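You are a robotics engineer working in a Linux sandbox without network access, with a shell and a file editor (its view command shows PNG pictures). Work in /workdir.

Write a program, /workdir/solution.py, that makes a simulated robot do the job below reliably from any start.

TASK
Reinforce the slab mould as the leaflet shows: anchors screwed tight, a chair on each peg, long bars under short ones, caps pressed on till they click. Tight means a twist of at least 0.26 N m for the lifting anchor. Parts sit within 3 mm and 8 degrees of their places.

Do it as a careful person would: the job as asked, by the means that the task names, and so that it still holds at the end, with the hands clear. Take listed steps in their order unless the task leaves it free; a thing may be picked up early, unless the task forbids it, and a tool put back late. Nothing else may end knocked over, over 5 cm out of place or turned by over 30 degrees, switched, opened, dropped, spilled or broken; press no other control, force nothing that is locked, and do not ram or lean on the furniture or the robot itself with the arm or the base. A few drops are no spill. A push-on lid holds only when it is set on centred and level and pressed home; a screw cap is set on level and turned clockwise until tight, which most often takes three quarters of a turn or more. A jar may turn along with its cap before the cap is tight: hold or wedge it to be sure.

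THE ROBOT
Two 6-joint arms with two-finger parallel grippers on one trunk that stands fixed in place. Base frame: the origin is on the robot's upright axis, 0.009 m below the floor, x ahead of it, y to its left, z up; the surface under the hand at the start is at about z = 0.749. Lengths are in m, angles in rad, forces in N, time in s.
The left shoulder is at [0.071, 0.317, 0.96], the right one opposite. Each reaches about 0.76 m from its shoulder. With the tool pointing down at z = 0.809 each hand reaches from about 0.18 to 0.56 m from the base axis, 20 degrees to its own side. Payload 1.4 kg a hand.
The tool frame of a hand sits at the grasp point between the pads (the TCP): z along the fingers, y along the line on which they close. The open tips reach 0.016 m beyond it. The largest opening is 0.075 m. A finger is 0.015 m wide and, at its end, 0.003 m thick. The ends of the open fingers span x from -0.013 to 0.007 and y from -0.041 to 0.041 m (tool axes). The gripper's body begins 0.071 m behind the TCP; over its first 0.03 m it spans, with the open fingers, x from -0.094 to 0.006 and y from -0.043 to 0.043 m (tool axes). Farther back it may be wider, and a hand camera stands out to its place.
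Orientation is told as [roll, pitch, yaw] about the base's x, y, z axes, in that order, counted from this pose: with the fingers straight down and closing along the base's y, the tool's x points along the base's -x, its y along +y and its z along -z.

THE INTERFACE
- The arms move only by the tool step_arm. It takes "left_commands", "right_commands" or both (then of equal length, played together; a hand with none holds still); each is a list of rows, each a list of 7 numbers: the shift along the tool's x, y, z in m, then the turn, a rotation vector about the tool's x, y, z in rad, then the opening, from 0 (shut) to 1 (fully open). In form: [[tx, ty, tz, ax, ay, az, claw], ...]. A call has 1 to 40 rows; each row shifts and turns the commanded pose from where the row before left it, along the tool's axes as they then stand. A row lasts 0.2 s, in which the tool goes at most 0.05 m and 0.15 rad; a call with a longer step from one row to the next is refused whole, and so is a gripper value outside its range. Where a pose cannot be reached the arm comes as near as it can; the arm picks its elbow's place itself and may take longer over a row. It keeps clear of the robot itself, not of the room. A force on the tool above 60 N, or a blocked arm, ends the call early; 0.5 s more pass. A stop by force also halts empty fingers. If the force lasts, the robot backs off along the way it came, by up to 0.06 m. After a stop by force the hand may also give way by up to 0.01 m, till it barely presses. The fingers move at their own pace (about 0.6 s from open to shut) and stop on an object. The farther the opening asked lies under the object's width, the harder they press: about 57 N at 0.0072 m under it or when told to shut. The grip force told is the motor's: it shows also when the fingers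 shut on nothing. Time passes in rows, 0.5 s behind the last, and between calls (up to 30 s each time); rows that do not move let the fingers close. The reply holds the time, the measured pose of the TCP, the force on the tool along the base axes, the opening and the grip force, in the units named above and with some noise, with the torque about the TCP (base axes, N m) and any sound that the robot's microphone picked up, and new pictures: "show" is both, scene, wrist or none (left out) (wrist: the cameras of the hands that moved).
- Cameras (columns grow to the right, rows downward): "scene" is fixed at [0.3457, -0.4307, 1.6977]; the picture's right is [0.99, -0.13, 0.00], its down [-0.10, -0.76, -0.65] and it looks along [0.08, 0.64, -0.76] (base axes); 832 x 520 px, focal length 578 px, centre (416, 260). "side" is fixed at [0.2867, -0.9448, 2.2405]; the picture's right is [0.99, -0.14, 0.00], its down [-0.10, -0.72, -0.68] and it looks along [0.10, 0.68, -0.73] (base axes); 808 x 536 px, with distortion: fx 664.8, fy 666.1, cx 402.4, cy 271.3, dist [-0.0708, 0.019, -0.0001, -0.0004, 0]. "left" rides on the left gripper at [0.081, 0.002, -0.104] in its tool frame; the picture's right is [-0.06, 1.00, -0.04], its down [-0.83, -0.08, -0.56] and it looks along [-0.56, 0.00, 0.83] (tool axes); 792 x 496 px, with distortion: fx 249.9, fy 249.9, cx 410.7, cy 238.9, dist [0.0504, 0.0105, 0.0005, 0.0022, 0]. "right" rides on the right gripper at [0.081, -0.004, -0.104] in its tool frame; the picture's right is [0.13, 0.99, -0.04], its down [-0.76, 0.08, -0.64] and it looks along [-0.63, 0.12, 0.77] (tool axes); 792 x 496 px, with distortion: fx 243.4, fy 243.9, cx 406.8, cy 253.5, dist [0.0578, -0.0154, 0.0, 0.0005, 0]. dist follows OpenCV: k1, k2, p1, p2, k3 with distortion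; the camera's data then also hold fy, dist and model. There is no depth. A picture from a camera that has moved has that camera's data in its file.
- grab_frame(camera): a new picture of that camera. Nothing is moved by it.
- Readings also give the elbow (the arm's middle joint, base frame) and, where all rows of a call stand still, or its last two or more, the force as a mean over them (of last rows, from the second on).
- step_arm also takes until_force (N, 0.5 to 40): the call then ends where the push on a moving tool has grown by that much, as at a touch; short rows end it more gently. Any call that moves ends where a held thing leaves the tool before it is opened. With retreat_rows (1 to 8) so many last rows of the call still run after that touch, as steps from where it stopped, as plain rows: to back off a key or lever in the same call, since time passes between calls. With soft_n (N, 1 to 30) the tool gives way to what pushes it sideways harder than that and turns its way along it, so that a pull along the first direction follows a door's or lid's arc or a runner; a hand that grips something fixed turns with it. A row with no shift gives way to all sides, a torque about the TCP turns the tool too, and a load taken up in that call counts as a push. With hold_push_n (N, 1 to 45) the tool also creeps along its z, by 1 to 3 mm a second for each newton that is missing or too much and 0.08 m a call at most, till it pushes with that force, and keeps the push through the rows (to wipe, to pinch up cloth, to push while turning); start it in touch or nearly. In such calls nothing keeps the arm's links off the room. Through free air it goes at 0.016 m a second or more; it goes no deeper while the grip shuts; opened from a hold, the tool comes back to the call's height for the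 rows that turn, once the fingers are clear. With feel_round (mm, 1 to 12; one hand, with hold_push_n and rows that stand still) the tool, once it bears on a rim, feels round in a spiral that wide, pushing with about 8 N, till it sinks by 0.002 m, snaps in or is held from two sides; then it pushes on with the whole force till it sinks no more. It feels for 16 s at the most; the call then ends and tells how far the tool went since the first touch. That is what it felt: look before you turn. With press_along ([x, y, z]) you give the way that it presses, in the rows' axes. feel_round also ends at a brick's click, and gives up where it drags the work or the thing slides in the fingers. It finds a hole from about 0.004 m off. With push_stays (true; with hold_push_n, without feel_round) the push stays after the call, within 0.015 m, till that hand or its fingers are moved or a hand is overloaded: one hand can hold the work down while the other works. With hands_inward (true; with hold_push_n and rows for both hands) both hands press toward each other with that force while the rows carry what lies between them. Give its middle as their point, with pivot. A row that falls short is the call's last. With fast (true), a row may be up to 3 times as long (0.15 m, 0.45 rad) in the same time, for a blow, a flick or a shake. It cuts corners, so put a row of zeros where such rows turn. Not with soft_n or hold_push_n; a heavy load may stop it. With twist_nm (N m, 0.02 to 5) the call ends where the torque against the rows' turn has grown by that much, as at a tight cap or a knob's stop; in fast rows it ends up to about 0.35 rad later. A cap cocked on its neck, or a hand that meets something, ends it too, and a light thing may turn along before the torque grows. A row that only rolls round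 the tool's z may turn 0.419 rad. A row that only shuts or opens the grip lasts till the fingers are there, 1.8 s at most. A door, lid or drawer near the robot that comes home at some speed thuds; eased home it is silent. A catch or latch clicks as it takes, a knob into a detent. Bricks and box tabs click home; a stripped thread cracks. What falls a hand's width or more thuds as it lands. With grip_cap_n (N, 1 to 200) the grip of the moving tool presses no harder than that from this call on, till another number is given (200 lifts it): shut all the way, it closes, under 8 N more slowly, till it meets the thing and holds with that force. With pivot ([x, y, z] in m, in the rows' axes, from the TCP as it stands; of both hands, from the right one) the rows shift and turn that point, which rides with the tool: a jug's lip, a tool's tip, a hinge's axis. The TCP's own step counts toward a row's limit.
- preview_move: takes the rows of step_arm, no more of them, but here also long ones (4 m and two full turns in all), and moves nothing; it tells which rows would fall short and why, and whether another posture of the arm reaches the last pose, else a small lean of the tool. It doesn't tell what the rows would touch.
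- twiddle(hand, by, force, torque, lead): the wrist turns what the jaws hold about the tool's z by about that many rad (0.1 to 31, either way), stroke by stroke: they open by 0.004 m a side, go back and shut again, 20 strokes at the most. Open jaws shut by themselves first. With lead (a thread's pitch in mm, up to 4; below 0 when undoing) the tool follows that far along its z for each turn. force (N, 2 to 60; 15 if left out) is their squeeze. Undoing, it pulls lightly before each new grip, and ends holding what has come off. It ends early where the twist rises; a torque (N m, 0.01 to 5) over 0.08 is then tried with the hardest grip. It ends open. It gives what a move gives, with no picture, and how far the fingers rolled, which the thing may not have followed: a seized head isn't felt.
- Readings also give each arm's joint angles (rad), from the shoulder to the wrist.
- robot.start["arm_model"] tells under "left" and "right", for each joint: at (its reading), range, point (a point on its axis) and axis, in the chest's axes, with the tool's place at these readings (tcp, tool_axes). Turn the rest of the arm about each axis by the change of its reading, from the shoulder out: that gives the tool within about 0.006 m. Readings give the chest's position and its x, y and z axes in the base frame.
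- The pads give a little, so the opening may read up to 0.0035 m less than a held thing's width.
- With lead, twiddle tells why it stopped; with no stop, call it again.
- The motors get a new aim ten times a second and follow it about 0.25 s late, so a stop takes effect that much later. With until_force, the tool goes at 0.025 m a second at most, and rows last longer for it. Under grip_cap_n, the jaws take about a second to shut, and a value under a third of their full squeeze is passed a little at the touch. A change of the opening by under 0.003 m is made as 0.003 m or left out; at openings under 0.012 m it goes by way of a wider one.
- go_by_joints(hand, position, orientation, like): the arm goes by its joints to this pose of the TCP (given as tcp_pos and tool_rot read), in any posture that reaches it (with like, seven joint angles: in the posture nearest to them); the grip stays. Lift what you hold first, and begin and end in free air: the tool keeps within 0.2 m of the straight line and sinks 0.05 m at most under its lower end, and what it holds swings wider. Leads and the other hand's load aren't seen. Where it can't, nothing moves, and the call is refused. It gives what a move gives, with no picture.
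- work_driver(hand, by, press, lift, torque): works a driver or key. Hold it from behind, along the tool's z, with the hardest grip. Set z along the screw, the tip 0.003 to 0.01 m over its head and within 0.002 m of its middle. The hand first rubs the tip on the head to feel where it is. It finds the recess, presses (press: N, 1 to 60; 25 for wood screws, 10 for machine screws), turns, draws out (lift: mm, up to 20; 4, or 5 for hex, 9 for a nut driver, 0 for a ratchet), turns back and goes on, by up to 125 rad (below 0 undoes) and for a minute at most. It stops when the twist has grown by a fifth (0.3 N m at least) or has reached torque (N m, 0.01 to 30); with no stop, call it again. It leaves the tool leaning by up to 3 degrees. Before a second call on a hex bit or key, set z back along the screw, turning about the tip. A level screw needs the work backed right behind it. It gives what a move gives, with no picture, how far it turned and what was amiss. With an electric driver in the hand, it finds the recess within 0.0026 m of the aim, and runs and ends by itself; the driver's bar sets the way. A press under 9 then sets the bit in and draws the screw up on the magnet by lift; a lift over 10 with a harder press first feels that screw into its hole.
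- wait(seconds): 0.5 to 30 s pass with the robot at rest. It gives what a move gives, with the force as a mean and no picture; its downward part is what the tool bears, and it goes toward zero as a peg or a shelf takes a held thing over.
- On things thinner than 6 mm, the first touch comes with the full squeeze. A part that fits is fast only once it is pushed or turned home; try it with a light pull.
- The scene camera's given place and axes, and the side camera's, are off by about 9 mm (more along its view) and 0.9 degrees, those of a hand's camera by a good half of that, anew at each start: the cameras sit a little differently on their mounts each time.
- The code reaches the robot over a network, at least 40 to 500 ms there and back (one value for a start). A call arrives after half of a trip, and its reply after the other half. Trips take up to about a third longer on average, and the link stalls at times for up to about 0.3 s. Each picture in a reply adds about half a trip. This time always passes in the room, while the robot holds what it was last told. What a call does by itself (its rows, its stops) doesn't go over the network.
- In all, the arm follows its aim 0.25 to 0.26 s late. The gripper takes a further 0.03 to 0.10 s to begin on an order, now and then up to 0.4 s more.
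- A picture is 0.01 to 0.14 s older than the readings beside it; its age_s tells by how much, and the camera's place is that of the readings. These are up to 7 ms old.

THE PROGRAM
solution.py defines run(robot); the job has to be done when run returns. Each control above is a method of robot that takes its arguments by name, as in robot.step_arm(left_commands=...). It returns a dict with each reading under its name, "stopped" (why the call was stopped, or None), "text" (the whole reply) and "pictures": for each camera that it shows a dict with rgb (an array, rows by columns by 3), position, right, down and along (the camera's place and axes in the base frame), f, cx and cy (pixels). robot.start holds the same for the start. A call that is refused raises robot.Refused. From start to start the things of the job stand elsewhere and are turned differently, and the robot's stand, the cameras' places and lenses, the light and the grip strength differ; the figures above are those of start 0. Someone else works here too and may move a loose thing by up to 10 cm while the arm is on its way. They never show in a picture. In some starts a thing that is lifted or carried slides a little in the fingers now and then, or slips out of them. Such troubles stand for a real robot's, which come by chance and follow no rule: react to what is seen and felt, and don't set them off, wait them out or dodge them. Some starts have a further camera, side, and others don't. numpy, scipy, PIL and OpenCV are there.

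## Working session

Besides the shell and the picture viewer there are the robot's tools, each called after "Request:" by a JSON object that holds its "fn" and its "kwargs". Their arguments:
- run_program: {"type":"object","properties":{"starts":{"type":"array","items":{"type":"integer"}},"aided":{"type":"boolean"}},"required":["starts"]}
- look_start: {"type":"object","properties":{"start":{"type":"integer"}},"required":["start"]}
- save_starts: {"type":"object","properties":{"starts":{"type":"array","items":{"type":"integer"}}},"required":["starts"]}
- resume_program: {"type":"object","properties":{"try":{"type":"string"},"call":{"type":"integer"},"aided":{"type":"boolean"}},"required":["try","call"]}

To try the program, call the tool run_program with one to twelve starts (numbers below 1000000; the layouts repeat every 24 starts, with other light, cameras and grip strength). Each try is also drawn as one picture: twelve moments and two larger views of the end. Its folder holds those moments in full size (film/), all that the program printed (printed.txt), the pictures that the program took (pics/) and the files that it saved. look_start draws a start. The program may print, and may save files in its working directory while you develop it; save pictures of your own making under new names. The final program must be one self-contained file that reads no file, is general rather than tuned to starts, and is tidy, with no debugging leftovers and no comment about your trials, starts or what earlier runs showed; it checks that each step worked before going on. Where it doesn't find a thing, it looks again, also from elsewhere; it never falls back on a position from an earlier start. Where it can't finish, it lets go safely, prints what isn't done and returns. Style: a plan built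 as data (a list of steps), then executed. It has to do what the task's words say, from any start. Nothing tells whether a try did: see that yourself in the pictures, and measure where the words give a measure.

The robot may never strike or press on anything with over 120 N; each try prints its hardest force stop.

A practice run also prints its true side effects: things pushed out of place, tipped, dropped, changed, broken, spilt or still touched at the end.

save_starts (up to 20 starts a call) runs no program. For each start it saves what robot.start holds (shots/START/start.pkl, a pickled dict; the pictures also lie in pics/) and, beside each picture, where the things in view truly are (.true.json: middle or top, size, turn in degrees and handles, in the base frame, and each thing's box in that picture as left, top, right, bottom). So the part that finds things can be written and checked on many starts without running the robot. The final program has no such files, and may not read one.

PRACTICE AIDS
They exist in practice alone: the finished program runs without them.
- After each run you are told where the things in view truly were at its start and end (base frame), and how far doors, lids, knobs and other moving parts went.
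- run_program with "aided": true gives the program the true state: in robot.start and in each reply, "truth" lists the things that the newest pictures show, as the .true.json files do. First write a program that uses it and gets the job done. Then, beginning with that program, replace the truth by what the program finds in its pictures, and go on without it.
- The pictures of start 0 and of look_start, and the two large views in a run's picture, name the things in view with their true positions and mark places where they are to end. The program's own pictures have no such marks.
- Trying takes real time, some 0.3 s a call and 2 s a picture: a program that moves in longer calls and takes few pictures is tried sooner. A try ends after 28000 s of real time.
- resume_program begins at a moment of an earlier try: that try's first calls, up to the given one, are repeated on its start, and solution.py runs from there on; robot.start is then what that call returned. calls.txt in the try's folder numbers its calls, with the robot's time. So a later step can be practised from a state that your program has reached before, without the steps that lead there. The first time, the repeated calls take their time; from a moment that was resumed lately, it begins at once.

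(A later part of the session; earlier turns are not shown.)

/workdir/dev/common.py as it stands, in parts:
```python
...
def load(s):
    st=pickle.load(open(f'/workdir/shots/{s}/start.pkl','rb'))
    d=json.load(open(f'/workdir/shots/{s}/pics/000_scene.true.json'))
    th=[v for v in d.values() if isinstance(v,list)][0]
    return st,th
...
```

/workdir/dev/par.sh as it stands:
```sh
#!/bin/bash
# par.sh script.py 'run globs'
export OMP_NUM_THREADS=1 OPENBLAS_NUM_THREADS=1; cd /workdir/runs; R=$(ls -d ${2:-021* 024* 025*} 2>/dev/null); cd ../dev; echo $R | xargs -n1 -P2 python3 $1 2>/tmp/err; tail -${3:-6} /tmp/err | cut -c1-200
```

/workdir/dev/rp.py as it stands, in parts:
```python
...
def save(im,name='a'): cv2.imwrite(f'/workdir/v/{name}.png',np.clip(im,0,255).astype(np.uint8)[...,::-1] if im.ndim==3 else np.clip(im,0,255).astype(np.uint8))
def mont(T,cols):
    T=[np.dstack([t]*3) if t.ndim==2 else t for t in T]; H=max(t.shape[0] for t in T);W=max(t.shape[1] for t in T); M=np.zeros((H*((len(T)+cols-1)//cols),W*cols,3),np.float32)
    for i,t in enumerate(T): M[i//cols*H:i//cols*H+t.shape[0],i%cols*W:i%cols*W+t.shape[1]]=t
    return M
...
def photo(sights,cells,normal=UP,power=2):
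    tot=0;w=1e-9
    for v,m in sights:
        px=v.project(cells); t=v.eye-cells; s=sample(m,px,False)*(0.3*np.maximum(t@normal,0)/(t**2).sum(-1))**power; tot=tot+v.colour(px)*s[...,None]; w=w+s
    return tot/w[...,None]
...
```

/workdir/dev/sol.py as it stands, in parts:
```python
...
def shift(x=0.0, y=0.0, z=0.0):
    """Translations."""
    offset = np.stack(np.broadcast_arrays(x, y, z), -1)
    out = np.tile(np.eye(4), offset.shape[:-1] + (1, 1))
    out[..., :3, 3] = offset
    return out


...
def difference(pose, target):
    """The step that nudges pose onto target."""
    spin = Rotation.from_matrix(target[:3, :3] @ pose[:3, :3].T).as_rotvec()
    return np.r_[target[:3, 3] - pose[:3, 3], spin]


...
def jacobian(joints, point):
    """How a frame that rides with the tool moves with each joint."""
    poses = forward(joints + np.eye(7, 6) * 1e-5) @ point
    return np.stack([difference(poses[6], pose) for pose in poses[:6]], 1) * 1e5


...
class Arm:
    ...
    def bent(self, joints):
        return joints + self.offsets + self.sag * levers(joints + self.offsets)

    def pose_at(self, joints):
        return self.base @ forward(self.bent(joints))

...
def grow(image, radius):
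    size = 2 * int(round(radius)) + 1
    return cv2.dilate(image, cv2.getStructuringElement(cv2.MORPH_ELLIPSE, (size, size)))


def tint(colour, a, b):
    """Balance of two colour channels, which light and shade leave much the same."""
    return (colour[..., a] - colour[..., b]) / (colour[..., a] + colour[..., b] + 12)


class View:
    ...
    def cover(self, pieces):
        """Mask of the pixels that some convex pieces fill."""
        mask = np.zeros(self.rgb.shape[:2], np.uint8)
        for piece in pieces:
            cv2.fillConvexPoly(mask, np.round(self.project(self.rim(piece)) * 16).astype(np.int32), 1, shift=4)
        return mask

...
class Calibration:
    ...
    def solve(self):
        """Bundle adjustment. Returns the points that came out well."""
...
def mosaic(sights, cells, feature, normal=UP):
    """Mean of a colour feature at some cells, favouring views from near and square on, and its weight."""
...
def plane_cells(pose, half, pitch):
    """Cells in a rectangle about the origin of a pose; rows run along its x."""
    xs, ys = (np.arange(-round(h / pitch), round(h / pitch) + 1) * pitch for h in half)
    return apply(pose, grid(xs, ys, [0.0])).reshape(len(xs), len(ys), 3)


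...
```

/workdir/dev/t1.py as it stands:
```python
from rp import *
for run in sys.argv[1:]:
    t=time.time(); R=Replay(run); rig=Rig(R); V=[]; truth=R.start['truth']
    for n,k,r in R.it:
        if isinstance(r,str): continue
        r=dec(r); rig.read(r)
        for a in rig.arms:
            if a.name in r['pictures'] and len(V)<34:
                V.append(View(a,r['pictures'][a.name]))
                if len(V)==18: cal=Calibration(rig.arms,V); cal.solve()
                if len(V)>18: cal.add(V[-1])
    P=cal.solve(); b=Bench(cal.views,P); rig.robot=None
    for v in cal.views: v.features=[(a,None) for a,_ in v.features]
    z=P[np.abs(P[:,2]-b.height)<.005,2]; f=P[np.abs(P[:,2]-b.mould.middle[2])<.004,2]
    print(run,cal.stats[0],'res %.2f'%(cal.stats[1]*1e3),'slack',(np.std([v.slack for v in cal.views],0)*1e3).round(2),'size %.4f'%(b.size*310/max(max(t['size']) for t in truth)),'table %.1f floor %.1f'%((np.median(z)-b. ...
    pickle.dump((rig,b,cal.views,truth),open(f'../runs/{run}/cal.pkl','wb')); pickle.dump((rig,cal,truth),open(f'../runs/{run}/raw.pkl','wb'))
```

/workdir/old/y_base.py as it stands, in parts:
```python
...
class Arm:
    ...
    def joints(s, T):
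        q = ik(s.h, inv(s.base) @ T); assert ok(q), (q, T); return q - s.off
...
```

Request:
{"fn": "run_program", "kwargs": {"starts": [253,254,255,256,257,258,259,260,261,262,263], "aided": true}}

```text
start 253: the program ran to its end; ended at 179 s after 34 calls; force stops 0; side effects: none; picture: runs/025_start253/film.png
truly, at the start (base frame, m): bar chair middle [0.304, -0.136, 0.765], turned -13.0 degrees; bar chair middle [0.311, -0.028, 0.765], turned 104.0 degrees; bar chair middle [0.554, -0.224, 0.765], turned -105.0 degrees; bar chair middle [0.587, -0.143, 0.765], turned -80.0 degrees; bar chair middle [0.447, -0.071, 0.765], turned -90.0 degrees; bar chair middle [0.386, -0.228, 0.765], turned -3.0 degrees; short ribbed bar middle [0.434, 0.669, 0.763], turned -91.0 degrees; short ribbed bar middle [0.433, 0.629, 0.763], turned -91.0 degrees; short ribbed bar middle [0.433, 0.585, 0.763], turned -91.0 degrees; long ribbed bar middle [0.432, 0.545, 0.763], turned -91.0 degrees; long ribbed bar middle [0.432, 0.501, 0.763], turned -91.0 degrees; chair cap middle [0.597, -0.043, 0.749], turned 179.0 degrees; chair cap middle [0.449, -0.168, 0.749], turned -71.0 degrees; chair cap middle [0.413, -0.01, 0.749], turned -127.0 degrees; chair cap middle [0.252, 0.005, 0.749], turned 75.0 degrees; chair cap middle [0.604, 0.033, 0.749], turned -42.0 degrees
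truly, at the end (base frame, m): bar chair middle [0.304, -0.136, 0.765], turned -13.0 degrees; bar chair middle [0.311, -0.028, 0.765], turned 104.0 degrees; bar chair middle [0.554, -0.224, 0.765], turned -105.0 degrees; bar chair middle [0.587, -0.143, 0.765], turned -80.0 degrees; bar chair middle [0.447, -0.071, 0.765], turned -90.0 degrees; bar chair middle [0.386, -0.228, 0.765], turned -3.0 degrees; short ribbed bar middle [0.434, 0.669, 0.763], turned -91.0 degrees; short ribbed bar middle [0.433, 0.629, 0.763], turned -91.0 degrees; short ribbed bar middle [0.433, 0.585, 0.763], turned -91.0 degrees; long ribbed bar middle [0.432, 0.545, 0.763], turned -91.0 degrees; long ribbed bar middle [0.432, 0.501, 0.763], turned -91.0 degrees; chair cap middle [0.597, -0.043, 0.749], turned 179.0 degrees; chair cap middle [0.449, -0.168, 0.749], turned -71.0 degrees; chair cap middle [0.413, -0.01, 0.749], turned -127.0 degrees; chair cap middle [0.252, 0.005, 0.749], turned 75.0 degrees; chair cap middle [0.604, 0.033, 0.749], turned -42.0 degrees
[0.4219303  0.25304648 0.75714315] 0.001052992290612603 0.5300408452318037 41.316777793

start 254: the program ran to its end; ended at 192 s after 34 calls; force stops 0; side effects: none; picture: runs/025_start254/film.png
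truly, at the start (base frame, m): bar chair middle [0.65, -0.016, 0.771], turned 157.0 degrees; bar chair middle [0.425, -0.349, 0.771], turned -170.0 degrees; bar chair middle [0.428, -0.281, 0.771], turned -158.0 degrees; bar chair middle [0.364, -0.154, 0.771], turned -128.0 degrees; bar chair middle [0.297, -0.184, 0.771], turned 83.0 degrees; bar chair middle [0.641, -0.101, 0.771], turned -65.0 degrees; short ribbed bar middle [0.53, 0.464, 0.769], turned -102.0 degrees; short ribbed bar middle [0.522, 0.426, 0.769], turned -102.0 degrees; short ribbed bar middle [0.514, 0.387, 0.769], turned -102.0 degrees; long ribbed bar middle [0.506, 0.347, 0.769], turned -102.0 degrees; long ribbed bar middle [0.497, 0.308, 0.769], turned -102.0 degrees; chair cap middle [0.631, -0.226, 0.756], turned 89.0 degrees; chair cap middle [0.24, -0.344, 0.756], turned 63.0 degrees; chair cap middle [0.575, -0.143, 0.756], turned 56.0 degrees; chair cap middle [0.496, -0.288, 0.756], turned -79.0 degrees; chair cap middle [0.259, -0.25, 0.756], turned 100.0 degrees
truly, at the end (base frame, m): bar chair middle [0.65, -0.016, 0.771], turned 157.0 degrees; bar chair middle [0.425, -0.349, 0.771], turned -170.0 degrees; bar chair middle [0.428, -0.281, 0.771], turned -158.0 degrees; bar chair middle [0.364, -0.154, 0.771], turned -128.0 degrees; bar chair middle [0.297, -0.184, 0.771], turned 83.0 degrees; bar chair middle [0.641, -0.101, 0.771], turned -65.0 degrees; short ribbed bar middle [0.53, 0.464, 0.769], turned -102.0 degrees; short ribbed bar middle [0.522, 0.426, 0.769], turned -102.0 degrees; short ribbed bar middle [0.514, 0.387, 0.769], turned -102.0 degrees; long ribbed bar middle [0.506, 0.347, 0.769], turned -102.0 degrees; long ribbed bar middle [0.497, 0.308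, 0.769], turned -102.0 degrees; chair cap middle [0.631, -0.226, 0.756], turned 89.0 degrees; chair cap middle [0.24, -0.344, 0.756], turned 63.0 degrees; chair cap middle [0.575, -0.143, 0.756], turned 56.0 degrees; chair cap middle [0.496, -0.288, 0.756], turned -79.0 degrees; chair cap middle [0.259, -0.25, 0.756], turned 100.0 degrees
[0.4448269  0.06816191 0.75791656] 0.0010116238208398105 0.5605397776969153 46.721859145

start 255: the program ran to its end; ended at 238 s after 40 calls; force stops 0; side effects: none; picture: runs/025_start255/film.png
truly, at the start (base frame, m): bar chair middle [0.53, -0.033, 0.761], turned -99.0 degrees; bar chair middle [0.37, -0.147, 0.761], turned 105.0 degrees; bar chair middle [0.462, -0.187, 0.761], turned -179.0 degrees; bar chair middle [0.585, -0.117, 0.761], turned 104.0 degrees; bar chair middle [0.45, 0.035, 0.761], turned -24.0 degrees; bar chair middle [0.44, -0.065, 0.761], turned 99.0 degrees; short ribbed bar middle [0.339, 0.658, 0.758], turned -81.0 degrees; short ribbed bar middle [0.345, 0.618, 0.758], turned -81.0 degrees; short ribbed bar middle [0.352, 0.579, 0.758], turned -81.0 degrees; long ribbed bar middle [0.358, 0.539, 0.758], turned -81.0 degrees; long ribbed bar middle [0.364, 0.5, 0.758], turned -81.0 degrees; chair cap middle [0.673, -0.02, 0.745], turned -158.0 degrees; chair cap middle [0.262, 0.051, 0.745], turned 80.0 degrees; chair cap middle [0.289, -0.028, 0.745], turned -145.0 degrees; chair cap middle [0.256, 0.121, 0.745], turned 157.0 degrees; chair cap middle [0.348, -0.064, 0.745], turned -73.0 degrees
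truly, at the end (base frame, m): bar chair middle [0.53, -0.033, 0.761], turned -99.0 degrees; bar chair middle [0.37, -0.147, 0.761], turned 105.0 degrees; bar chair middle [0.462, -0.187, 0.761], turned -179.0 degrees; bar chair middle [0.585, -0.117, 0.761], turned 104.0 degrees; bar chair middle [0.45, 0.035, 0.761], turned -24.0 degrees; bar chair middle [0.44, -0.065, 0.761], turned 99.0 degrees; short ribbed bar middle [0.339, 0.658, 0.758], turned -81.0 degrees; short ribbed bar middle [0.345, 0.618, 0.758], turned -81.0 degrees; short ribbed bar middle [0.352, 0.579, 0.758], turned -81.0 degrees; long ribbed bar middle [0.358, 0.539, 0.758], turned -81.0 degrees; long ribbed bar middle [0.364, 0.5, 0.758], turned -81.0 degrees; chair cap middle [0.673, -0.02, 0.745], turned -158.0 degrees; chair cap middle [0.262, 0.051, 0.745], turned 80.0 degrees; chair cap middle [0.289, -0.028, 0.745], turned -145.0 degrees; chair cap middle [0.256, 0.121, 0.745], turned 157.0 degrees; chair cap middle [0.348, -0.064, 0.745], turned -73.0 degrees
[0.39475766 0.24344239 0.75551587] 0.0010013562392714585 0.565552498673561 41.079116558

start 256: the program ran to its end; ended at 193 s after 34 calls; force stops 0; side effects: none; picture: runs/025_start256/film.png
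truly, at the start (base frame, m): bar chair middle [0.439, 0.029, 0.77], turned -174.0 degrees; bar chair middle [0.38, -0.075, 0.77], turned -104.0 degrees; bar chair middle [0.531, 0.01, 0.77], turned -77.0 degrees; bar chair middle [0.312, 0.147, 0.77], turned -74.0 degrees; bar chair middle [0.55, 0.19, 0.77], turned 124.0 degrees; bar chair middle [0.238, 0.142, 0.77], turned -161.0 degrees; short ribbed bar middle [0.278, 0.798, 0.767], turned -78.0 degrees; short ribbed bar middle [0.286, 0.757, 0.767], turned -78.0 degrees; short ribbed bar middle [0.295, 0.716, 0.767], turned -78.0 degrees; long ribbed bar middle [0.304, 0.676, 0.767], turned -78.0 degrees; long ribbed bar middle [0.312, 0.635, 0.767], turned -78.0 degrees; chair cap middle [0.497, -0.11, 0.754], turned -172.0 degrees; chair cap middle [0.682, 0.13, 0.754], turned -46.0 degrees; chair cap middle [0.562, 0.062, 0.754], turned -98.0 degrees; chair cap middle [0.487, 0.097, 0.754], turned -83.0 degrees; chair cap middle [0.337, -0.006, 0.754], turned -63.0 degrees
truly, at the end (base frame, m): bar chair middle [0.439, 0.029, 0.77], turned -174.0 degrees; bar chair middle [0.38, -0.075, 0.77], turned -104.0 degrees; bar chair middle [0.531, 0.01, 0.77], turned -77.0 degrees; bar chair middle [0.312, 0.147, 0.77], turned -74.0 degrees; bar chair middle [0.55, 0.19, 0.77], turned 124.0 degrees; bar chair middle [0.238, 0.142, 0.77], turned -161.0 degrees; short ribbed bar middle [0.278, 0.798, 0.767], turned -78.0 degrees; short ribbed bar middle [0.286, 0.757, 0.767], turned -78.0 degrees; short ribbed bar middle [0.295, 0.716, 0.767], turned -78.0 degrees; long ribbed bar middle [0.304, 0.676, 0.767], turned -78.0 degrees; long ribbed bar middle [0.312, 0.635, 0.767], turned -78.0 degrees; chair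 cap middle [0.497, -0.11, 0.754], turned -172.0 degrees; chair cap middle [0.682, 0.13, 0.754], turned -46.0 degrees; chair cap middle [0.562, 0.062, 0.754], turned -98.0 degrees; chair cap middle [0.543, 0.395, 0.754], turned -77.0 degrees; chair cap middle [0.487, 0.097, 0.754], turned -83.0 degrees
[0.35727239 0.39219615 0.76396764] 0.0010384930897792788 0.5261981139117912 48.102451611

start 257: the program ran to its end; ended at 208 s after 34 calls; force stops 0; side effects: none; picture: runs/025_start257/film.png
truly, at the start (base frame, m): bar chair middle [0.371, -0.25, 0.756], turned 129.0 degrees; bar chair middle [0.642, -0.12, 0.756], turned 144.0 degrees; bar chair middle [0.339, -0.135, 0.756], turned -177.0 degrees; bar chair middle [0.425, -0.431, 0.756], turned 27.0 degrees; bar chair middle [0.674, -0.325, 0.756], turned 154.0 degrees; bar chair middle [0.258, -0.071, 0.756], turned 61.0 degrees; short ribbed bar middle [0.603, 0.49, 0.754], turned -104.0 degrees; short ribbed bar middle [0.594, 0.453, 0.754], turned -104.0 degrees; short ribbed bar middle [0.584, 0.414, 0.754], turned -104.0 degrees; long ribbed bar middle [0.575, 0.376, 0.754], turned -104.0 degrees; long ribbed bar middle [0.565, 0.337, 0.754], turned -104.0 degrees; chair cap middle [0.319, 0.016, 0.741], turned -49.0 degrees; chair cap middle [0.422, -0.129, 0.741], turned 121.0 degrees; chair cap middle [0.473, -0.291, 0.741], turned 42.0 degrees; chair cap middle [0.599, -0.222, 0.741], turned -20.0 degrees; chair cap middle [0.564, -0.411, 0.741], turned -19.0 degrees
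truly, at the end (base frame, m): bar chair middle [0.371, -0.25, 0.756], turned 129.0 degrees; bar chair middle [0.642, -0.12, 0.756], turned 144.0 degrees; bar chair middle [0.339, -0.135, 0.756], turned -177.0 degrees; bar chair middle [0.425, -0.431, 0.756], turned 27.0 degrees; bar chair middle [0.674, -0.325, 0.756], turned 154.0 degrees; bar chair middle [0.258, -0.071, 0.756], turned 61.0 degrees; short ribbed bar middle [0.603, 0.49, 0.754], turned -104.0 degrees; short ribbed bar middle [0.594, 0.453, 0.754], turned -104.0 degrees; short ribbed bar middle [0.584, 0.414, 0.754], turned -104.0 degrees; long ribbed bar middle [0.575, 0.376, 0.754], turned -104.0 degrees; long ribbed bar middle [0.565, 0.337, 0.754], turned -104.0 degrees; chair cap middle [0.422, -0.129, 0.741], turned 121.0 degrees; chair cap middle [0.473, -0.291, 0.741], turned 42.0 degrees; chair cap middle [0.599, -0.222, 0.741], turned -20.0 degrees; chair cap middle [0.564, -0.411, 0.741], turned -19.0 degrees; chair cap middle [0.304, -0.203, 0.741], turned 141.0 degrees
[0.49296218 0.09317987 0.74464932] 0.0009970326982099908 0.604446802724097 48.187373937

start 258: the program ran to its end; ended at 224 s after 37 calls; force stops 0; side effects: none; picture: runs/025_start258/film.png
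truly, at the start (base frame, m): bar chair middle [0.526, -0.127, 0.762], turned 60.0 degrees; bar chair middle [0.4, -0.109, 0.762], turned -178.0 degrees; bar chair middle [0.675, -0.013, 0.762], turned -165.0 degrees; bar chair middle [0.438, -0.333, 0.762], turned -75.0 degrees; bar chair middle [0.334, -0.201, 0.762], turned -75.0 degrees; bar chair middle [0.798, -0.244, 0.762], turned 112.0 degrees; short ribbed bar middle [0.612, 0.563, 0.745], turned -98.0 degrees; short ribbed bar middle [0.524, 0.495, 0.76], turned -99.0 degrees; short ribbed bar middle [0.512, 0.453, 0.76], turned -92.0 degrees; long ribbed bar middle [0.51, 0.413, 0.76], turned -92.0 degrees; long ribbed bar middle [0.548, 0.333, 0.745], turned -87.0 degrees; chair cap middle [0.422, -0.213, 0.748], turned 23.0 degrees; chair cap middle [0.31, -0.322, 0.748], turned 168.0 degrees; chair cap middle [0.7, -0.172, 0.748], turned 35.0 degrees; chair cap middle [0.576, -0.341, 0.748], turned 156.0 degrees; chair cap middle [0.323, 0.073, 0.748], turned 104.0 degrees
truly, at the end (base frame, m): bar chair middle [0.526, -0.127, 0.762], turned 60.0 degrees; bar chair middle [0.4, -0.109, 0.762], turned -178.0 degrees; bar chair middle [0.675, -0.013, 0.762], turned -165.0 degrees; bar chair middle [0.438, -0.333, 0.762], turned -75.0 degrees; bar chair middle [0.334, -0.201, 0.762], turned -75.0 degrees; bar chair middle [0.798, -0.244, 0.762], turned 112.0 degrees; short ribbed bar middle [0.612, 0.563, 0.745], turned -98.0 degrees; short ribbed bar middle [0.524, 0.495, 0.76], turned -99.0 degrees; short ribbed bar middle [0.512, 0.453, 0.76], turned -92.0 degrees; long ribbed bar middle [0.51, 0.413, 0.76], turned -92.0 degrees; long ribbed bar middle [0.548, 0.333, 0.745], turned -87.0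 degrees; chair cap middle [0.422, -0.213, 0.748], turned 23.0 degrees; chair cap middle [0.31, -0.322, 0.748], turned 168.0 degrees; chair cap middle [0.7, -0.172, 0.748], turned 35.0 degrees; chair cap middle [0.576, -0.341, 0.748], turned 156.0 degrees; chair cap middle [0.323, 0.073, 0.748], turned 104.0 degrees
[0.48429192 0.125151   0.75421178] 0.0009459888204647032 0.5835832317503823 44.804822505

start 259: the program ran to its end; ended at 206 s after 33 calls; force stops 0; side effects: none; picture: runs/025_start259/film.png
truly, at the start (base frame, m): bar chair middle [0.338, 0.051, 0.762], turned 5.0 degrees; bar chair middle [0.459, 0.002, 0.762], turned 144.0 degrees; bar chair middle [0.551, -0.076, 0.762], turned -83.0 degrees; bar chair middle [0.28, 0.065, 0.762], turned 94.0 degrees; bar chair middle [0.549, 0.101, 0.762], turned -119.0 degrees; bar chair middle [0.455, -0.178, 0.762], turned -104.0 degrees; short ribbed bar middle [0.322, 0.696, 0.76], turned -78.0 degrees; short ribbed bar middle [0.331, 0.654, 0.76], turned -78.0 degrees; short ribbed bar middle [0.339, 0.614, 0.76], turned -78.0 degrees; long ribbed bar middle [0.347, 0.576, 0.76], turned -78.0 degrees; long ribbed bar middle [0.356, 0.536, 0.76], turned -78.0 degrees; chair cap middle [0.238, 0.309, 0.747], turned 0.0 degrees; chair cap middle [0.378, -0.003, 0.747], turned 168.0 degrees; chair cap middle [0.675, -0.012, 0.747], turned -164.0 degrees; chair cap middle [0.619, 0.252, 0.747], turned 158.0 degrees; chair cap middle [0.27, 0.153, 0.747], turned 161.0 degrees
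truly, at the end (base frame, m): bar chair middle [0.338, 0.051, 0.762], turned 5.0 degrees; bar chair middle [0.459, 0.002, 0.762], turned 144.0 degrees; bar chair middle [0.551, -0.076, 0.762], turned -83.0 degrees; bar chair middle [0.28, 0.065, 0.762], turned 94.0 degrees; bar chair middle [0.549, 0.101, 0.762], turned -119.0 degrees; bar chair middle [0.455, -0.178, 0.762], turned -104.0 degrees; short ribbed bar middle [0.322, 0.696, 0.76], turned -78.0 degrees; short ribbed bar middle [0.331, 0.654, 0.76], turned -78.0 degrees; short ribbed bar middle [0.339, 0.614, 0.76], turned -78.0 degrees; long ribbed bar middle [0.347, 0.576, 0.76], turned -78.0 degrees; long ribbed bar middle [0.356, 0.536, 0.76], turned -78.0 degrees; chair cap middle [0.238, 0.309, 0.747], turned 0.0 degrees; chair cap middle [0.378, -0.003, 0.747], turned 168.0 degrees; chair cap middle [0.675, -0.012, 0.747], turned -164.0 degrees; chair cap middle [0.619, 0.252, 0.747], turned 158.0 degrees; chair cap middle [0.27, 0.153, 0.747], turned 161.0 degrees
[0.39582428 0.29658131 0.75545614] 0.001020540426947234 0.589521647808147 49.854946222

start 260: the program ran to its end; ended at 213 s after 35 calls; force stops 0; side effects: none; picture: runs/025_start260/film.png
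truly, at the start (base frame, m): bar chair middle [0.622, -0.263, 0.771], turned -171.0 degrees; bar chair middle [0.661, 0.056, 0.771], turned 118.0 degrees; bar chair middle [0.521, -0.142, 0.771], turned 70.0 degrees; bar chair middle [0.642, -0.02, 0.771], turned 114.0 degrees; bar chair middle [0.372, -0.219, 0.771], turned -69.0 degrees; bar chair middle [0.273, -0.149, 0.771], turned 31.0 degrees; short ribbed bar middle [0.604, 0.504, 0.768], turned -105.0 degrees; short ribbed bar middle [0.594, 0.465, 0.768], turned -105.0 degrees; short ribbed bar middle [0.564, 0.411, 0.768], turned -105.0 degrees; long ribbed bar middle [0.572, 0.382, 0.768], turned -105.0 degrees; long ribbed bar middle [0.561, 0.341, 0.768], turned -105.0 degrees; chair cap middle [0.745, -0.31, 0.755], turned 56.0 degrees; chair cap middle [0.288, -0.226, 0.755], turned -139.0 degrees; chair cap middle [0.459, -0.346, 0.755], turned 54.0 degrees; chair cap middle [0.398, -0.141, 0.755], turned 92.0 degrees; chair cap middle [0.234, -0.2, 0.755], turned -27.0 degrees
truly, at the end (base frame, m): bar chair middle [0.622, -0.263, 0.771], turned -171.0 degrees; bar chair middle [0.661, 0.056, 0.771], turned 118.0 degrees; bar chair middle [0.521, -0.142, 0.771], turned 70.0 degrees; bar chair middle [0.642, -0.02, 0.771], turned 114.0 degrees; bar chair middle [0.372, -0.219, 0.771], turned -69.0 degrees; bar chair middle [0.273, -0.149, 0.771], turned 31.0 degrees; short ribbed bar middle [0.604, 0.504, 0.768], turned -105.0 degrees; short ribbed bar middle [0.594, 0.465, 0.768], turned -105.0 degrees; short ribbed bar middle [0.564, 0.411, 0.768], turned -105.0 degrees; long ribbed bar middle [0.572, 0.382, 0.768], turned -105.0 degrees; long ribbed bar middle [0.561, 0.341, 0.768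], turned -105.0 degrees; chair cap middle [0.745, -0.31, 0.755], turned 56.0 degrees; chair cap middle [0.288, -0.226, 0.755], turned -139.0 degrees; chair cap middle [0.459, -0.346, 0.755], turned 54.0 degrees; chair cap middle [0.398, -0.141, 0.755], turned 92.0 degrees; chair cap middle [0.234, -0.2, 0.755], turned -27.0 degrees
[0.49445592 0.11056918 0.75927232] 0.0010705060130102562 0.582098395116997 43.773982082

start 261: the program ran to its end; ended at 209 s after 36 calls; force stops 0; side effects: none; picture: runs/025_start261/film.png
truly, at the start (base frame, m): bar chair middle [0.415, -0.365, 0.766], turned -160.0 degrees; bar chair middle [0.356, -0.245, 0.766], turned -93.0 degrees; bar chair middle [0.565, -0.261, 0.766], turned -31.0 degrees; bar chair middle [0.508, -0.348, 0.766], turned -56.0 degrees; bar chair middle [0.331, -0.134, 0.766], turned -55.0 degrees; bar chair middle [0.495, -0.465, 0.766], turned 61.0 degrees; short ribbed bar middle [0.59, 0.491, 0.748], turned -112.0 degrees; short ribbed bar middle [0.564, 0.413, 0.763], turned -101.0 degrees; short ribbed bar middle [0.54, 0.369, 0.763], turned -94.0 degrees; long ribbed bar middle [0.531, 0.268, 0.748], turned -100.0 degrees; long ribbed bar middle [0.543, 0.302, 0.763], turned -101.0 degrees; chair cap middle [0.479, -0.209, 0.751], turned -171.0 degrees; chair cap middle [0.433, -0.302, 0.751], turned 2.0 degrees; chair cap middle [0.678, -0.337, 0.751], turned -77.0 degrees; chair cap middle [0.322, 0.022, 0.751], turned 53.0 degrees; chair cap middle [0.263, -0.29, 0.751], turned 8.0 degrees
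truly, at the end (base frame, m): bar chair middle [0.415, -0.365, 0.766], turned -160.0 degrees; bar chair middle [0.356, -0.245, 0.766], turned -93.0 degrees; bar chair middle [0.565, -0.261, 0.766], turned -31.0 degrees; bar chair middle [0.508, -0.348, 0.766], turned -56.0 degrees; bar chair middle [0.331, -0.134, 0.766], turned -55.0 degrees; bar chair middle [0.495, -0.465, 0.766], turned 61.0 degrees; short ribbed bar middle [0.59, 0.491, 0.748], turned -112.0 degrees; short ribbed bar middle [0.564, 0.413, 0.763], turned -101.0 degrees; short ribbed bar middle [0.54, 0.369, 0.763], turned -94.0 degrees; long ribbed bar middle [0.531, 0.268, 0.748], turned -100.0 degrees; long ribbed bar middle [0.543, 0.302, 0.763], turned -101.0 degrees; chair cap middle [0.479, -0.209, 0.751], turned -171.0 degrees; chair cap middle [0.433, -0.302, 0.751], turned 2.0 degrees; chair cap middle [0.678, -0.337, 0.751], turned -77.0 degrees; chair cap middle [0.322, 0.022, 0.751], turned 53.0 degrees; chair cap middle [0.263, -0.29, 0.751], turned 8.0 degrees
[0.4942315  0.0458008  0.75437165] 0.0009382972139494463 0.5571762764444075 46.064741594

start 262: the program ran to its end; ended at 202 s after 36 calls; force stops 0; side effects: none; picture: runs/025_start262/film.png
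truly, at the start (base frame, m): bar chair middle [0.639, 0.213, 0.76], turned -109.0 degrees; bar chair middle [0.707, 0.104, 0.76], turned 52.0 degrees; bar chair middle [0.381, -0.096, 0.76], turned 9.0 degrees; bar chair middle [0.359, -0.004, 0.76], turned 84.0 degrees; bar chair middle [0.325, -0.116, 0.76], turned -149.0 degrees; bar chair middle [0.558, 0.171, 0.76], turned -65.0 degrees; short ribbed bar middle [0.329, 0.765, 0.757], turned -81.0 degrees; short ribbed bar middle [0.335, 0.726, 0.757], turned -81.0 degrees; short ribbed bar middle [0.342, 0.686, 0.757], turned -81.0 degrees; long ribbed bar middle [0.348, 0.645, 0.757], turned -81.0 degrees; long ribbed bar middle [0.354, 0.607, 0.757], turned -81.0 degrees; chair cap middle [0.653, -0.082, 0.744], turned -102.0 degrees; chair cap middle [0.458, 0.093, 0.744], turned -118.0 degrees; chair cap middle [0.321, 0.078, 0.744], turned -44.0 degrees; chair cap middle [0.3, -0.024, 0.744], turned 2.0 degrees; chair cap middle [0.709, 0.01, 0.744], turned -35.0 degrees
truly, at the end (base frame, m): bar chair middle [0.639, 0.213, 0.76], turned -109.0 degrees; bar chair middle [0.707, 0.104, 0.76], turned 52.0 degrees; bar chair middle [0.381, -0.096, 0.76], turned 9.0 degrees; bar chair middle [0.359, -0.004, 0.76], turned 84.0 degrees; bar chair middle [0.325, -0.116, 0.76], turned -149.0 degrees; bar chair middle [0.558, 0.171, 0.76], turned -65.0 degrees; short ribbed bar middle [0.329, 0.765, 0.757], turned -81.0 degrees; short ribbed bar middle [0.335, 0.726, 0.757], turned -81.0 degrees; short ribbed bar middle [0.342, 0.686, 0.757], turned -81.0 degrees; long ribbed bar middle [0.348, 0.645, 0.757], turned -81.0 degrees; long ribbed bar middle [0.354, 0.607, 0.757], turned -81.0 degrees; chair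 cap middle [0.653, -0.082, 0.744], turned -102.0 degrees; chair cap middle [0.458, 0.093, 0.744], turned -118.0 degrees; chair cap middle [0.321, 0.078, 0.744], turned -44.0 degrees; chair cap middle [0.3, -0.024, 0.744], turned 2.0 degrees; chair cap middle [0.709, 0.01, 0.744], turned -35.0 degrees
[0.38759967 0.35820098 0.7462217 ] 0.0010029462450432975 0.5641263310954777 42.495312898

start 263: the program ran to its end; ended at 220 s after 35 calls; force stops 0; side effects: none; picture: runs/025_start263/film.png
truly, at the start (base frame, m): bar chair middle [0.518, -0.453, 0.766], turned -135.0 degrees; bar chair middle [0.391, -0.668, 0.766], turned -31.0 degrees; bar chair middle [0.133, -0.7, 0.766], turned 49.0 degrees; bar chair middle [0.383, -0.532, 0.766], turned 101.0 degrees; bar chair middle [0.556, -0.526, 0.766], turned -177.0 degrees; bar chair middle [0.344, -0.621, 0.766], turned 36.0 degrees; short ribbed bar middle [0.411, 0.141, 0.763], turned -97.0 degrees; short ribbed bar middle [0.406, 0.096, 0.763], turned -97.0 degrees; short ribbed bar middle [0.401, 0.055, 0.763], turned -97.0 degrees; long ribbed bar middle [0.395, 0.01, 0.763], turned -97.0 degrees; long ribbed bar middle [0.39, -0.033, 0.763], turned -97.0 degrees; chair cap middle [0.304, -0.708, 0.749], turned -104.0 degrees; chair cap middle [0.589, -0.671, 0.749], turned 74.0 degrees; chair cap middle [0.365, -0.807, 0.749], turned 174.0 degrees; chair cap middle [0.146, -0.552, 0.749], turned -4.0 degrees; chair cap middle [0.239, -0.603, 0.749], turned 149.0 degrees
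truly, at the end (base frame, m): bar chair middle [0.518, -0.453, 0.766], turned -135.0 degrees; bar chair middle [0.391, -0.668, 0.766], turned -31.0 degrees; bar chair middle [0.133, -0.7, 0.766], turned 49.0 degrees; bar chair middle [0.383, -0.532, 0.766], turned 101.0 degrees; bar chair middle [0.556, -0.526, 0.766], turned -177.0 degrees; bar chair middle [0.344, -0.621, 0.766], turned 36.0 degrees; short ribbed bar middle [0.411, 0.141, 0.763], turned -97.0 degrees; short ribbed bar middle [0.406, 0.096, 0.763], turned -97.0 degrees; short ribbed bar middle [0.401, 0.055, 0.763], turned -97.0 degrees; long ribbed bar middle [0.395, 0.01, 0.763], turned -97.0 degrees; long ribbed bar middle [0.39, -0.033, 0.763], turned -97.0 degrees; chair cap middle [0.304, -0.708, 0.749], turned -104.0 degrees; chair cap middle [0.589, -0.671, 0.749], turned 74.0 degrees; chair cap middle [0.365, -0.807, 0.749], turned 174.0 degrees; chair cap middle [0.146, -0.552, 0.749], turned -4.0 degrees; chair cap middle [0.239, -0.603, 0.749], turned 149.0 degrees
[ 0.35864466 -0.27066394  0.75509613] 0.0010783055703075448 0.5617627502673529 38.823934716
```

```bash
cd /workdir/dev; ./par.sh t1.py | cut -c1-130; df -h /workdir | tail -1
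```

```text
021_start240 1042 res 0.69 slack [0.51 0.82 1.12 0.6  1.62 1.5 ] size 1.0010 table -0.7 floor -0.5
021_start244 1391 res 0.73 slack [0.42 0.21 0.49 0.95 1.68 0.83] size 1.0002 table -0.4 floor -0.4
024_start241 1302 res 0.82 slack [0.26 0.17 0.22 0.69 0.8  0.44] size 1.0014 table -0.4 floor -0.3
024_start242 1274 res 0.75 slack [0.38 0.32 0.37 0.68 1.04 0.81] size 1.0015 table -0.6 floor -0.5
024_start243 685 res 0.88 slack [0.52 0.29 0.25 0.64 1.03 1.12] size 1.0014 table 0.0 floor -0.2
024_start245 1386 res 0.71 slack [0.26 0.25 0.22 0.8  0.75 0.62] size 1.0031 table -0.7 floor -0.4
024_start246 882 res 0.71 slack [0.79 1.12 1.06 1.05 1.29 1.98] size 1.0010 table -0.2 floor -0.5
024_start247 1474 res 0.74 slack [0.58 0.35 0.19 0.59 0.79 1.08] size 0.9989 table -0.2 floor -0.4
024_start248 799 res 0.83 slack [2.82 0.75 0.4  0.9  2.38 1.24] size 1.0031 table -0.5 floor -0.4
024_start249 1026 res 0.74 slack [0.21 0.19 0.18 0.7  0.69 0.54] size 1.0014 table -0.3 floor -0.3
024_start250 1095 res 0.77 slack [0.23 0.24 0.15 0.76 0.69 0.6 ] size 0.9980 table -0.4 floor -0.5
024_start251 1394 res 0.77 slack [0.26 0.44 0.24 0.61 0.77 1.19] size 0.9995 table -0.4 floor -0.3
025_start253 1029 res 0.74 slack [0.36 0.42 0.14 0.71 0.94 0.84] size 1.0013 table -0.6 floor -0.4
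024_start252 1124 res 0.73 slack [0.25 0.23 0.14 0.63 0.76 0.52] size 1.0014 table -0.4 floor -0.5
025_start255 991 res 0.81 slack [2.21 2.02 0.27 0.88 1.91 4.54] size 1.0014 table -0.5 floor -0.3
025_start254 1368 res 0.72 slack [0.28 0.17 0.23 0.69 0.73 0.51] size 1.0019 table -0.2 floor -0.3
025_start257 1000 res 0.66 slack [0.56 0.92 0.46 0.79 0.85 1.45] size 1.0003 table -0.6 floor -0.2
025_start256 714 res 0.76 slack [0.38 0.16 0.14 0.6  0.75 0.74] size 0.9998 table -0.2 floor -0.4
025_start258 1288 res 0.75 slack [2.53 2.4  0.81 0.81 2.64 4.56] size 1.0009 table -0.3 floor -0.5
025_start259 838 res 0.80 slack [0.93 0.29 0.3  0.83 1.43 1.54] size 1.0012 table -0.3 floor -0.3
025_start260 1554 res 0.67 slack [0.55 0.82 0.49 0.88 1.34 1.64] size 1.0026 table -0.6 floor -0.5
025_start261 1103 res 0.71 slack [0.2  0.23 0.16 0.86 0.67 0.57] size 0.9996 table -0.4 floor -0.4
025_start262 1076 res 0.68 slack [0.24 0.17 0.18 0.77 0.79 0.49] size 0.9997 table -0.3 floor -0.1
025_start263 1569 res 0.65 slack [0.23 0.22 0.23 0.9  0.91 0.59] size 1.0008 table -0.6 floor -0.5
/dev/vda        252G  7.3G   74G   9% /
```

```bash
cd /workdir/dev; cat > t13.py <<'E'
from rp import *
for f in sorted(glob.glob('../runs/02[145]*/cal.pkl')):
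    rig,b,views,truth=pickle.load(open(f,'rb'))
    for i,v in enumerate(views):
        if norm(v.slack[:3])>.0028:
            a=v.arm; d=difference(a.pose_at(v.joints),v.tool); dq=np.linalg.solve(jacobian(a.bent(v.joints),np.eye(4)),d)
            print(f[17:20],i,a.name[0],v.joints.round(2),'tcp',(d*1e3).round(1),'dq',(dq*1e3).round(),'off',(a.offsets*1e3).round())
E
python3 t13.py
```

```text
240 28 r [ 0.77  1.33  0.38  0.98 -0.42 -1.75] tcp [ 0.5  4.5 -6.8 -2.1  7.7  6.3] dq [   4.   96. -172.   83.    5.   -1.] off [  5.  13.  -5. -51. -10.  36.]
244 23 r [ 0.34  1.15  0.58  0.87  0.16 -1.4 ] tcp [-3.3 -0.5 -3.1 -3.4  8.3  3.1] dq [  1. -17.  41. -15.   1.  -2.] off [ 11.  13.  -5.  34. -70. -38.]
242 28 r [ 0.09  1.05  0.61  1.01 -0.33 -1.39] tcp [ 1.5  1.6 -2.   0.5  2.6  2.6] dq [  2.  17. -27.  12.   1.   0.] off [  1.  13. -10. -39.  26.  -2.]
243 4 l [ 0.51  0.79  0.7   1.3   0.24 -1.59] tcp [-3.6  1.1 -0.1 -0.5  4.3  5.6] dq [  5. -12.  21.  -5.   2.  -0.] off [ 12.   4.  -7.  66.  20. -79.]
246 25 r [0.83 1.21 0.49 0.71 0.46 1.23] tcp [ 2.1  2.5 -3.   1.8  5.9  8. ] dq [  -2.   65. -117.   56.   11.   -4.] off [ 19.   7.  -4. -68.   1. -13.]
246 29 r [ 0.37  1.05  0.54  1.07  0.08 -1.63] tcp [ 2.8  6.  -5.7 -1.   1.   6.4] dq [  7.  47. -68.  22.  -1.   1.] off [ 19.   7.  -4. -68.   1. -13.]
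247 23 r [ 0.93  1.24  0.51  0.71  0.32 -1.8 ] tcp [-3.7  1.3 -0.3  0.2  1.   5.5] dq [  5. -14.  30. -15.   1.   0.] off [  5.  12.  -5.  27. -21. -33.]
248 4 l [ 0.51  0.78  0.72  1.29  0.24 -1.59] tcp [-5.9 -1.2  0.3  0.1  9.5  0.7] dq [  2. -28.  47. -11.   4.   3.] off [ 17.   6.  -2.  89. -13.  27.]
248 14 l [-0.5   0.8   0.68  1.31 -0.24  1.6 ] tcp [-8.5 -2.5 -1.3  2.6  5.1 -2.8] dq [-13. -45.  85. -37.   2. -10.] off [ 17.   6.  -2.  89. -13.  27.]
248 21 l [-0.51  1.13  0.55  1.42 -0.18  0.33] tcp [-14.2  -2.8  -1.7   1.9   4.7  -3.3] dq [ -18. -126.  255. -127.   -1.  -15.] off [ 17.   6.  -2.  89. -13.  27.]
248 28 l [ 0.31  0.9   0.91  0.82 -0.24  1.58] tcp [-5.5 -1.2  0.1  1.   5.  -3.9] dq [  1. -28.  49. -15.   0.   6.] off [ 17.   6.  -2.  89. -13.  27.]
255 5 r [ 0.51  0.79  0.71  1.3   0.24 -1.59] tcp [ -4.   -6.5  -0.3  -1.4   5.6 -13.1] dq [ -8. -43.  76. -29.   0.   6.] off [-21.   3. -12.  97.  -2. -35.]
255 15 r [-0.51  0.78  0.71  1.29 -0.24  1.59] tcp [-10.9  -6.   -0.7  -1.5   5.6 -14.3] dq [-20. -46.  85. -36.  -3.  -7.] off [-21.   3. -12.  97.  -2. -35.]
255 31 r [ 0.22  0.83  0.64  1.09  0.28 -0.04] tcp [ -7.7  -9.8  -0.8  -2.    4.9 -18.3] dq [-15. -87. 162. -70.  -2.   3.] off [-21.   3. -12.  97.  -2. -35.]
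257 26 l [0.01 1.18 0.56 0.76 0.26 1.73] tcp [-3.8 -5.9 -2.6 -1.5  2.8 -7.4] dq [ -9. -48. 104. -52.  -0.  -2.] off [ 13.   7.  -3.  42. -30. -27.]
258 14 l [-0.5   0.79  0.7   1.3  -0.24  1.6 ] tcp [-2.8 -2.1 -0.6 -1.3  0.4 -4.4] dq [ -6. -14.  28. -14.  -1.  -2.] off [ 11.   5.  -8.  70.  -6. -41.]
258 18 l [-0.32  1.06  0.67  1.08 -0.05 -0.61] tcp [ -9.   -6.6  -1.4   0.1   5.1 -12.4] dq [-17. -46.  94. -43.  -0.  -4.] off [ 11.   5.  -8.  70.  -6. -41.]
258 19 l [-0.29  1.1   0.54  1.14  0.15  0.64] tcp [-11.   -8.6  -3.2   0.2   9.6 -15.3] dq [-21. -90. 186. -86.  -1.  -6.] off [ 11.   5.  -8.  70.  -6. -41.]
258 29 l [0.06 1.26 0.47 1.18 0.4  1.28] tcp [-10.5 -10.7  -4.1   2.3  10.6 -17.5] dq [ -19. -182.  381. -188.    3.   -1.] off [ 11.   5.  -8.  70.  -6. -41.]
258 31 l [0.18 0.84 0.66 1.1  0.28 1.73] tcp [-3.1 -5.  -1.2 -0.1  1.9 -8.8] dq [ -8. -42.  81. -38.  -0.   1.] off [ 11.   5.  -8.  70.  -6. -41.]
259 4 l [ 0.51  0.79  0.71  1.3   0.24 -1.59] tcp [-4.3  0.9 -1.3 -1.5  4.8  6.2] dq [  5. -20.  40. -15.   1.  -1.] off [ 26.   7.  -7.  65. -40. -30.]
259 33 l [ 0.7   0.95  0.76  1.22  0.13 -0.46] tcp [-4.8  0.  -1.1 -1.5  4.2  5.9] dq [  6. -21.  43. -18.   2.   0.] off [ 26.   7.  -7.  65. -40. -30.]
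260 19 l [-0.29  1.11  0.49  1.17  0.17  0.64] tcp [-3.2 -3.2 -1.6 -1.7  3.6 -5.7] dq [ -6. -29.  62. -30.  -2.  -2.] off [ 26.   6.   6.  26. -18. -24.]
260 30 l [0.01 1.   0.5  1.13 0.04 1.46] tcp [-2.3 -3.7 -2.  -2.   3.4 -5.7] dq [ -6. -32.  68. -33.  -2.  -1.] off [ 26.   6.   6.  26. -18. -24.]
```

```bash
cd /workdir/dev; rm -f ../v/a.png; cat >> rp.py <<'E'
def cal(n): return pickle.load(open(sorted(glob.glob(f'/workdir/runs/0[2-9]*start{n}/cal.pkl'))[-1],'rb'))
E
cat > t13.py <<'E'
from rp import *
T=[]
for n in sys.argv[1:]:
    rig,b,views,truth=cal(n); S=[]
    for v in views: S.append((v,v.clear&(1-grow(v.cover([s.corners for s in b.walls+[b.leaflet,b.plate]]),1))))
    cells=plane_cells(b.ground@shift(.06,0,.014),(.38,.66),.0025); t=time.time()
    c,w=mosaic(S,cells,lambda v,c:np.array([tint(c,0,1),tint(c,0,2)])); print(time.time()-t)
    m=np.median(c[:,w>np.quantile(w,.7)],1); print(m)
    T+=[photo(S,cells),128+(c[0]-m[0])*300,255*(1-c[1]/m[1])]
print(truth[0])
save(mont(T,3))
E
python3 t13.py 248 251 258 263
```

```text
0.3519725799560547
[0.0441 0.19  ]
0.3336319923400879
[0.046  0.1741]
0.3150980472564697
[0.0491 0.1593]
0.306640625
[0.0649 0.1344]
{'name': 'bar chair', 'centre': [0.518, -0.453, 0.766], 'size': [0.044, 0.044, 0.05], 'yaw': -135.0, 'tilt': 0, 'foot_top_z': [0.741, 0.791]}
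```

View /workdir/v/a.png

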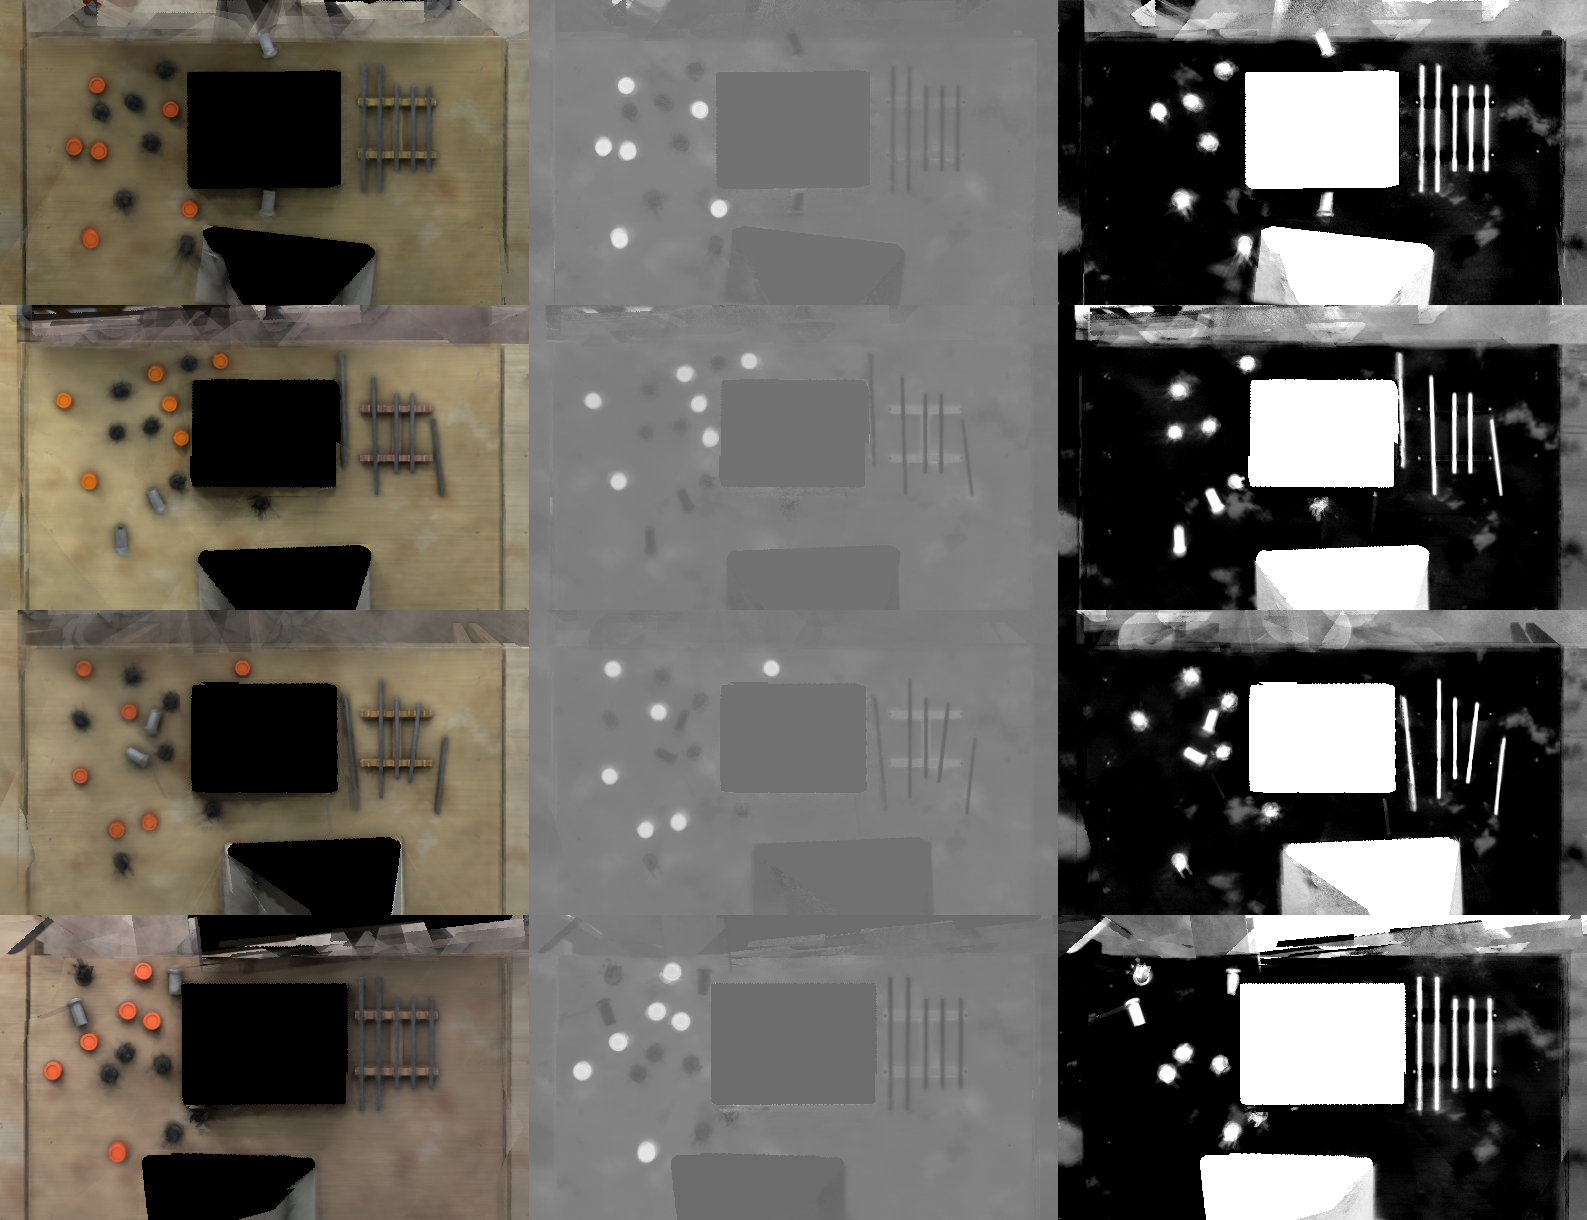

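```bash
cd /workdir/dev; rm -f ../v/a.png; cat > t13.py <<'E'
from rp import *
T=[]
for n in range(240,264):
    rig,b,views,truth=cal(n); S=[]
    for v in views: S.append((v,v.clear&(1-grow(v.cover([s.corners for s in b.walls+[b.leaflet,b.plate]]),1))))
    cells=plane_cells(b.ground@shift(0,340*b.size,18*b.size),(130*b.size,160*b.size),1.25*b.size)
    im=photo(S,cells); im*=130/np.median(im); im[104-52,::6]=im[104+52,::6]=im[104,::6]=255,0,0; im[::6,128]=255,0,0
    T+=[im]
save(mont(T,6))
E
python3 t13.py
```

```text
(no output)
```

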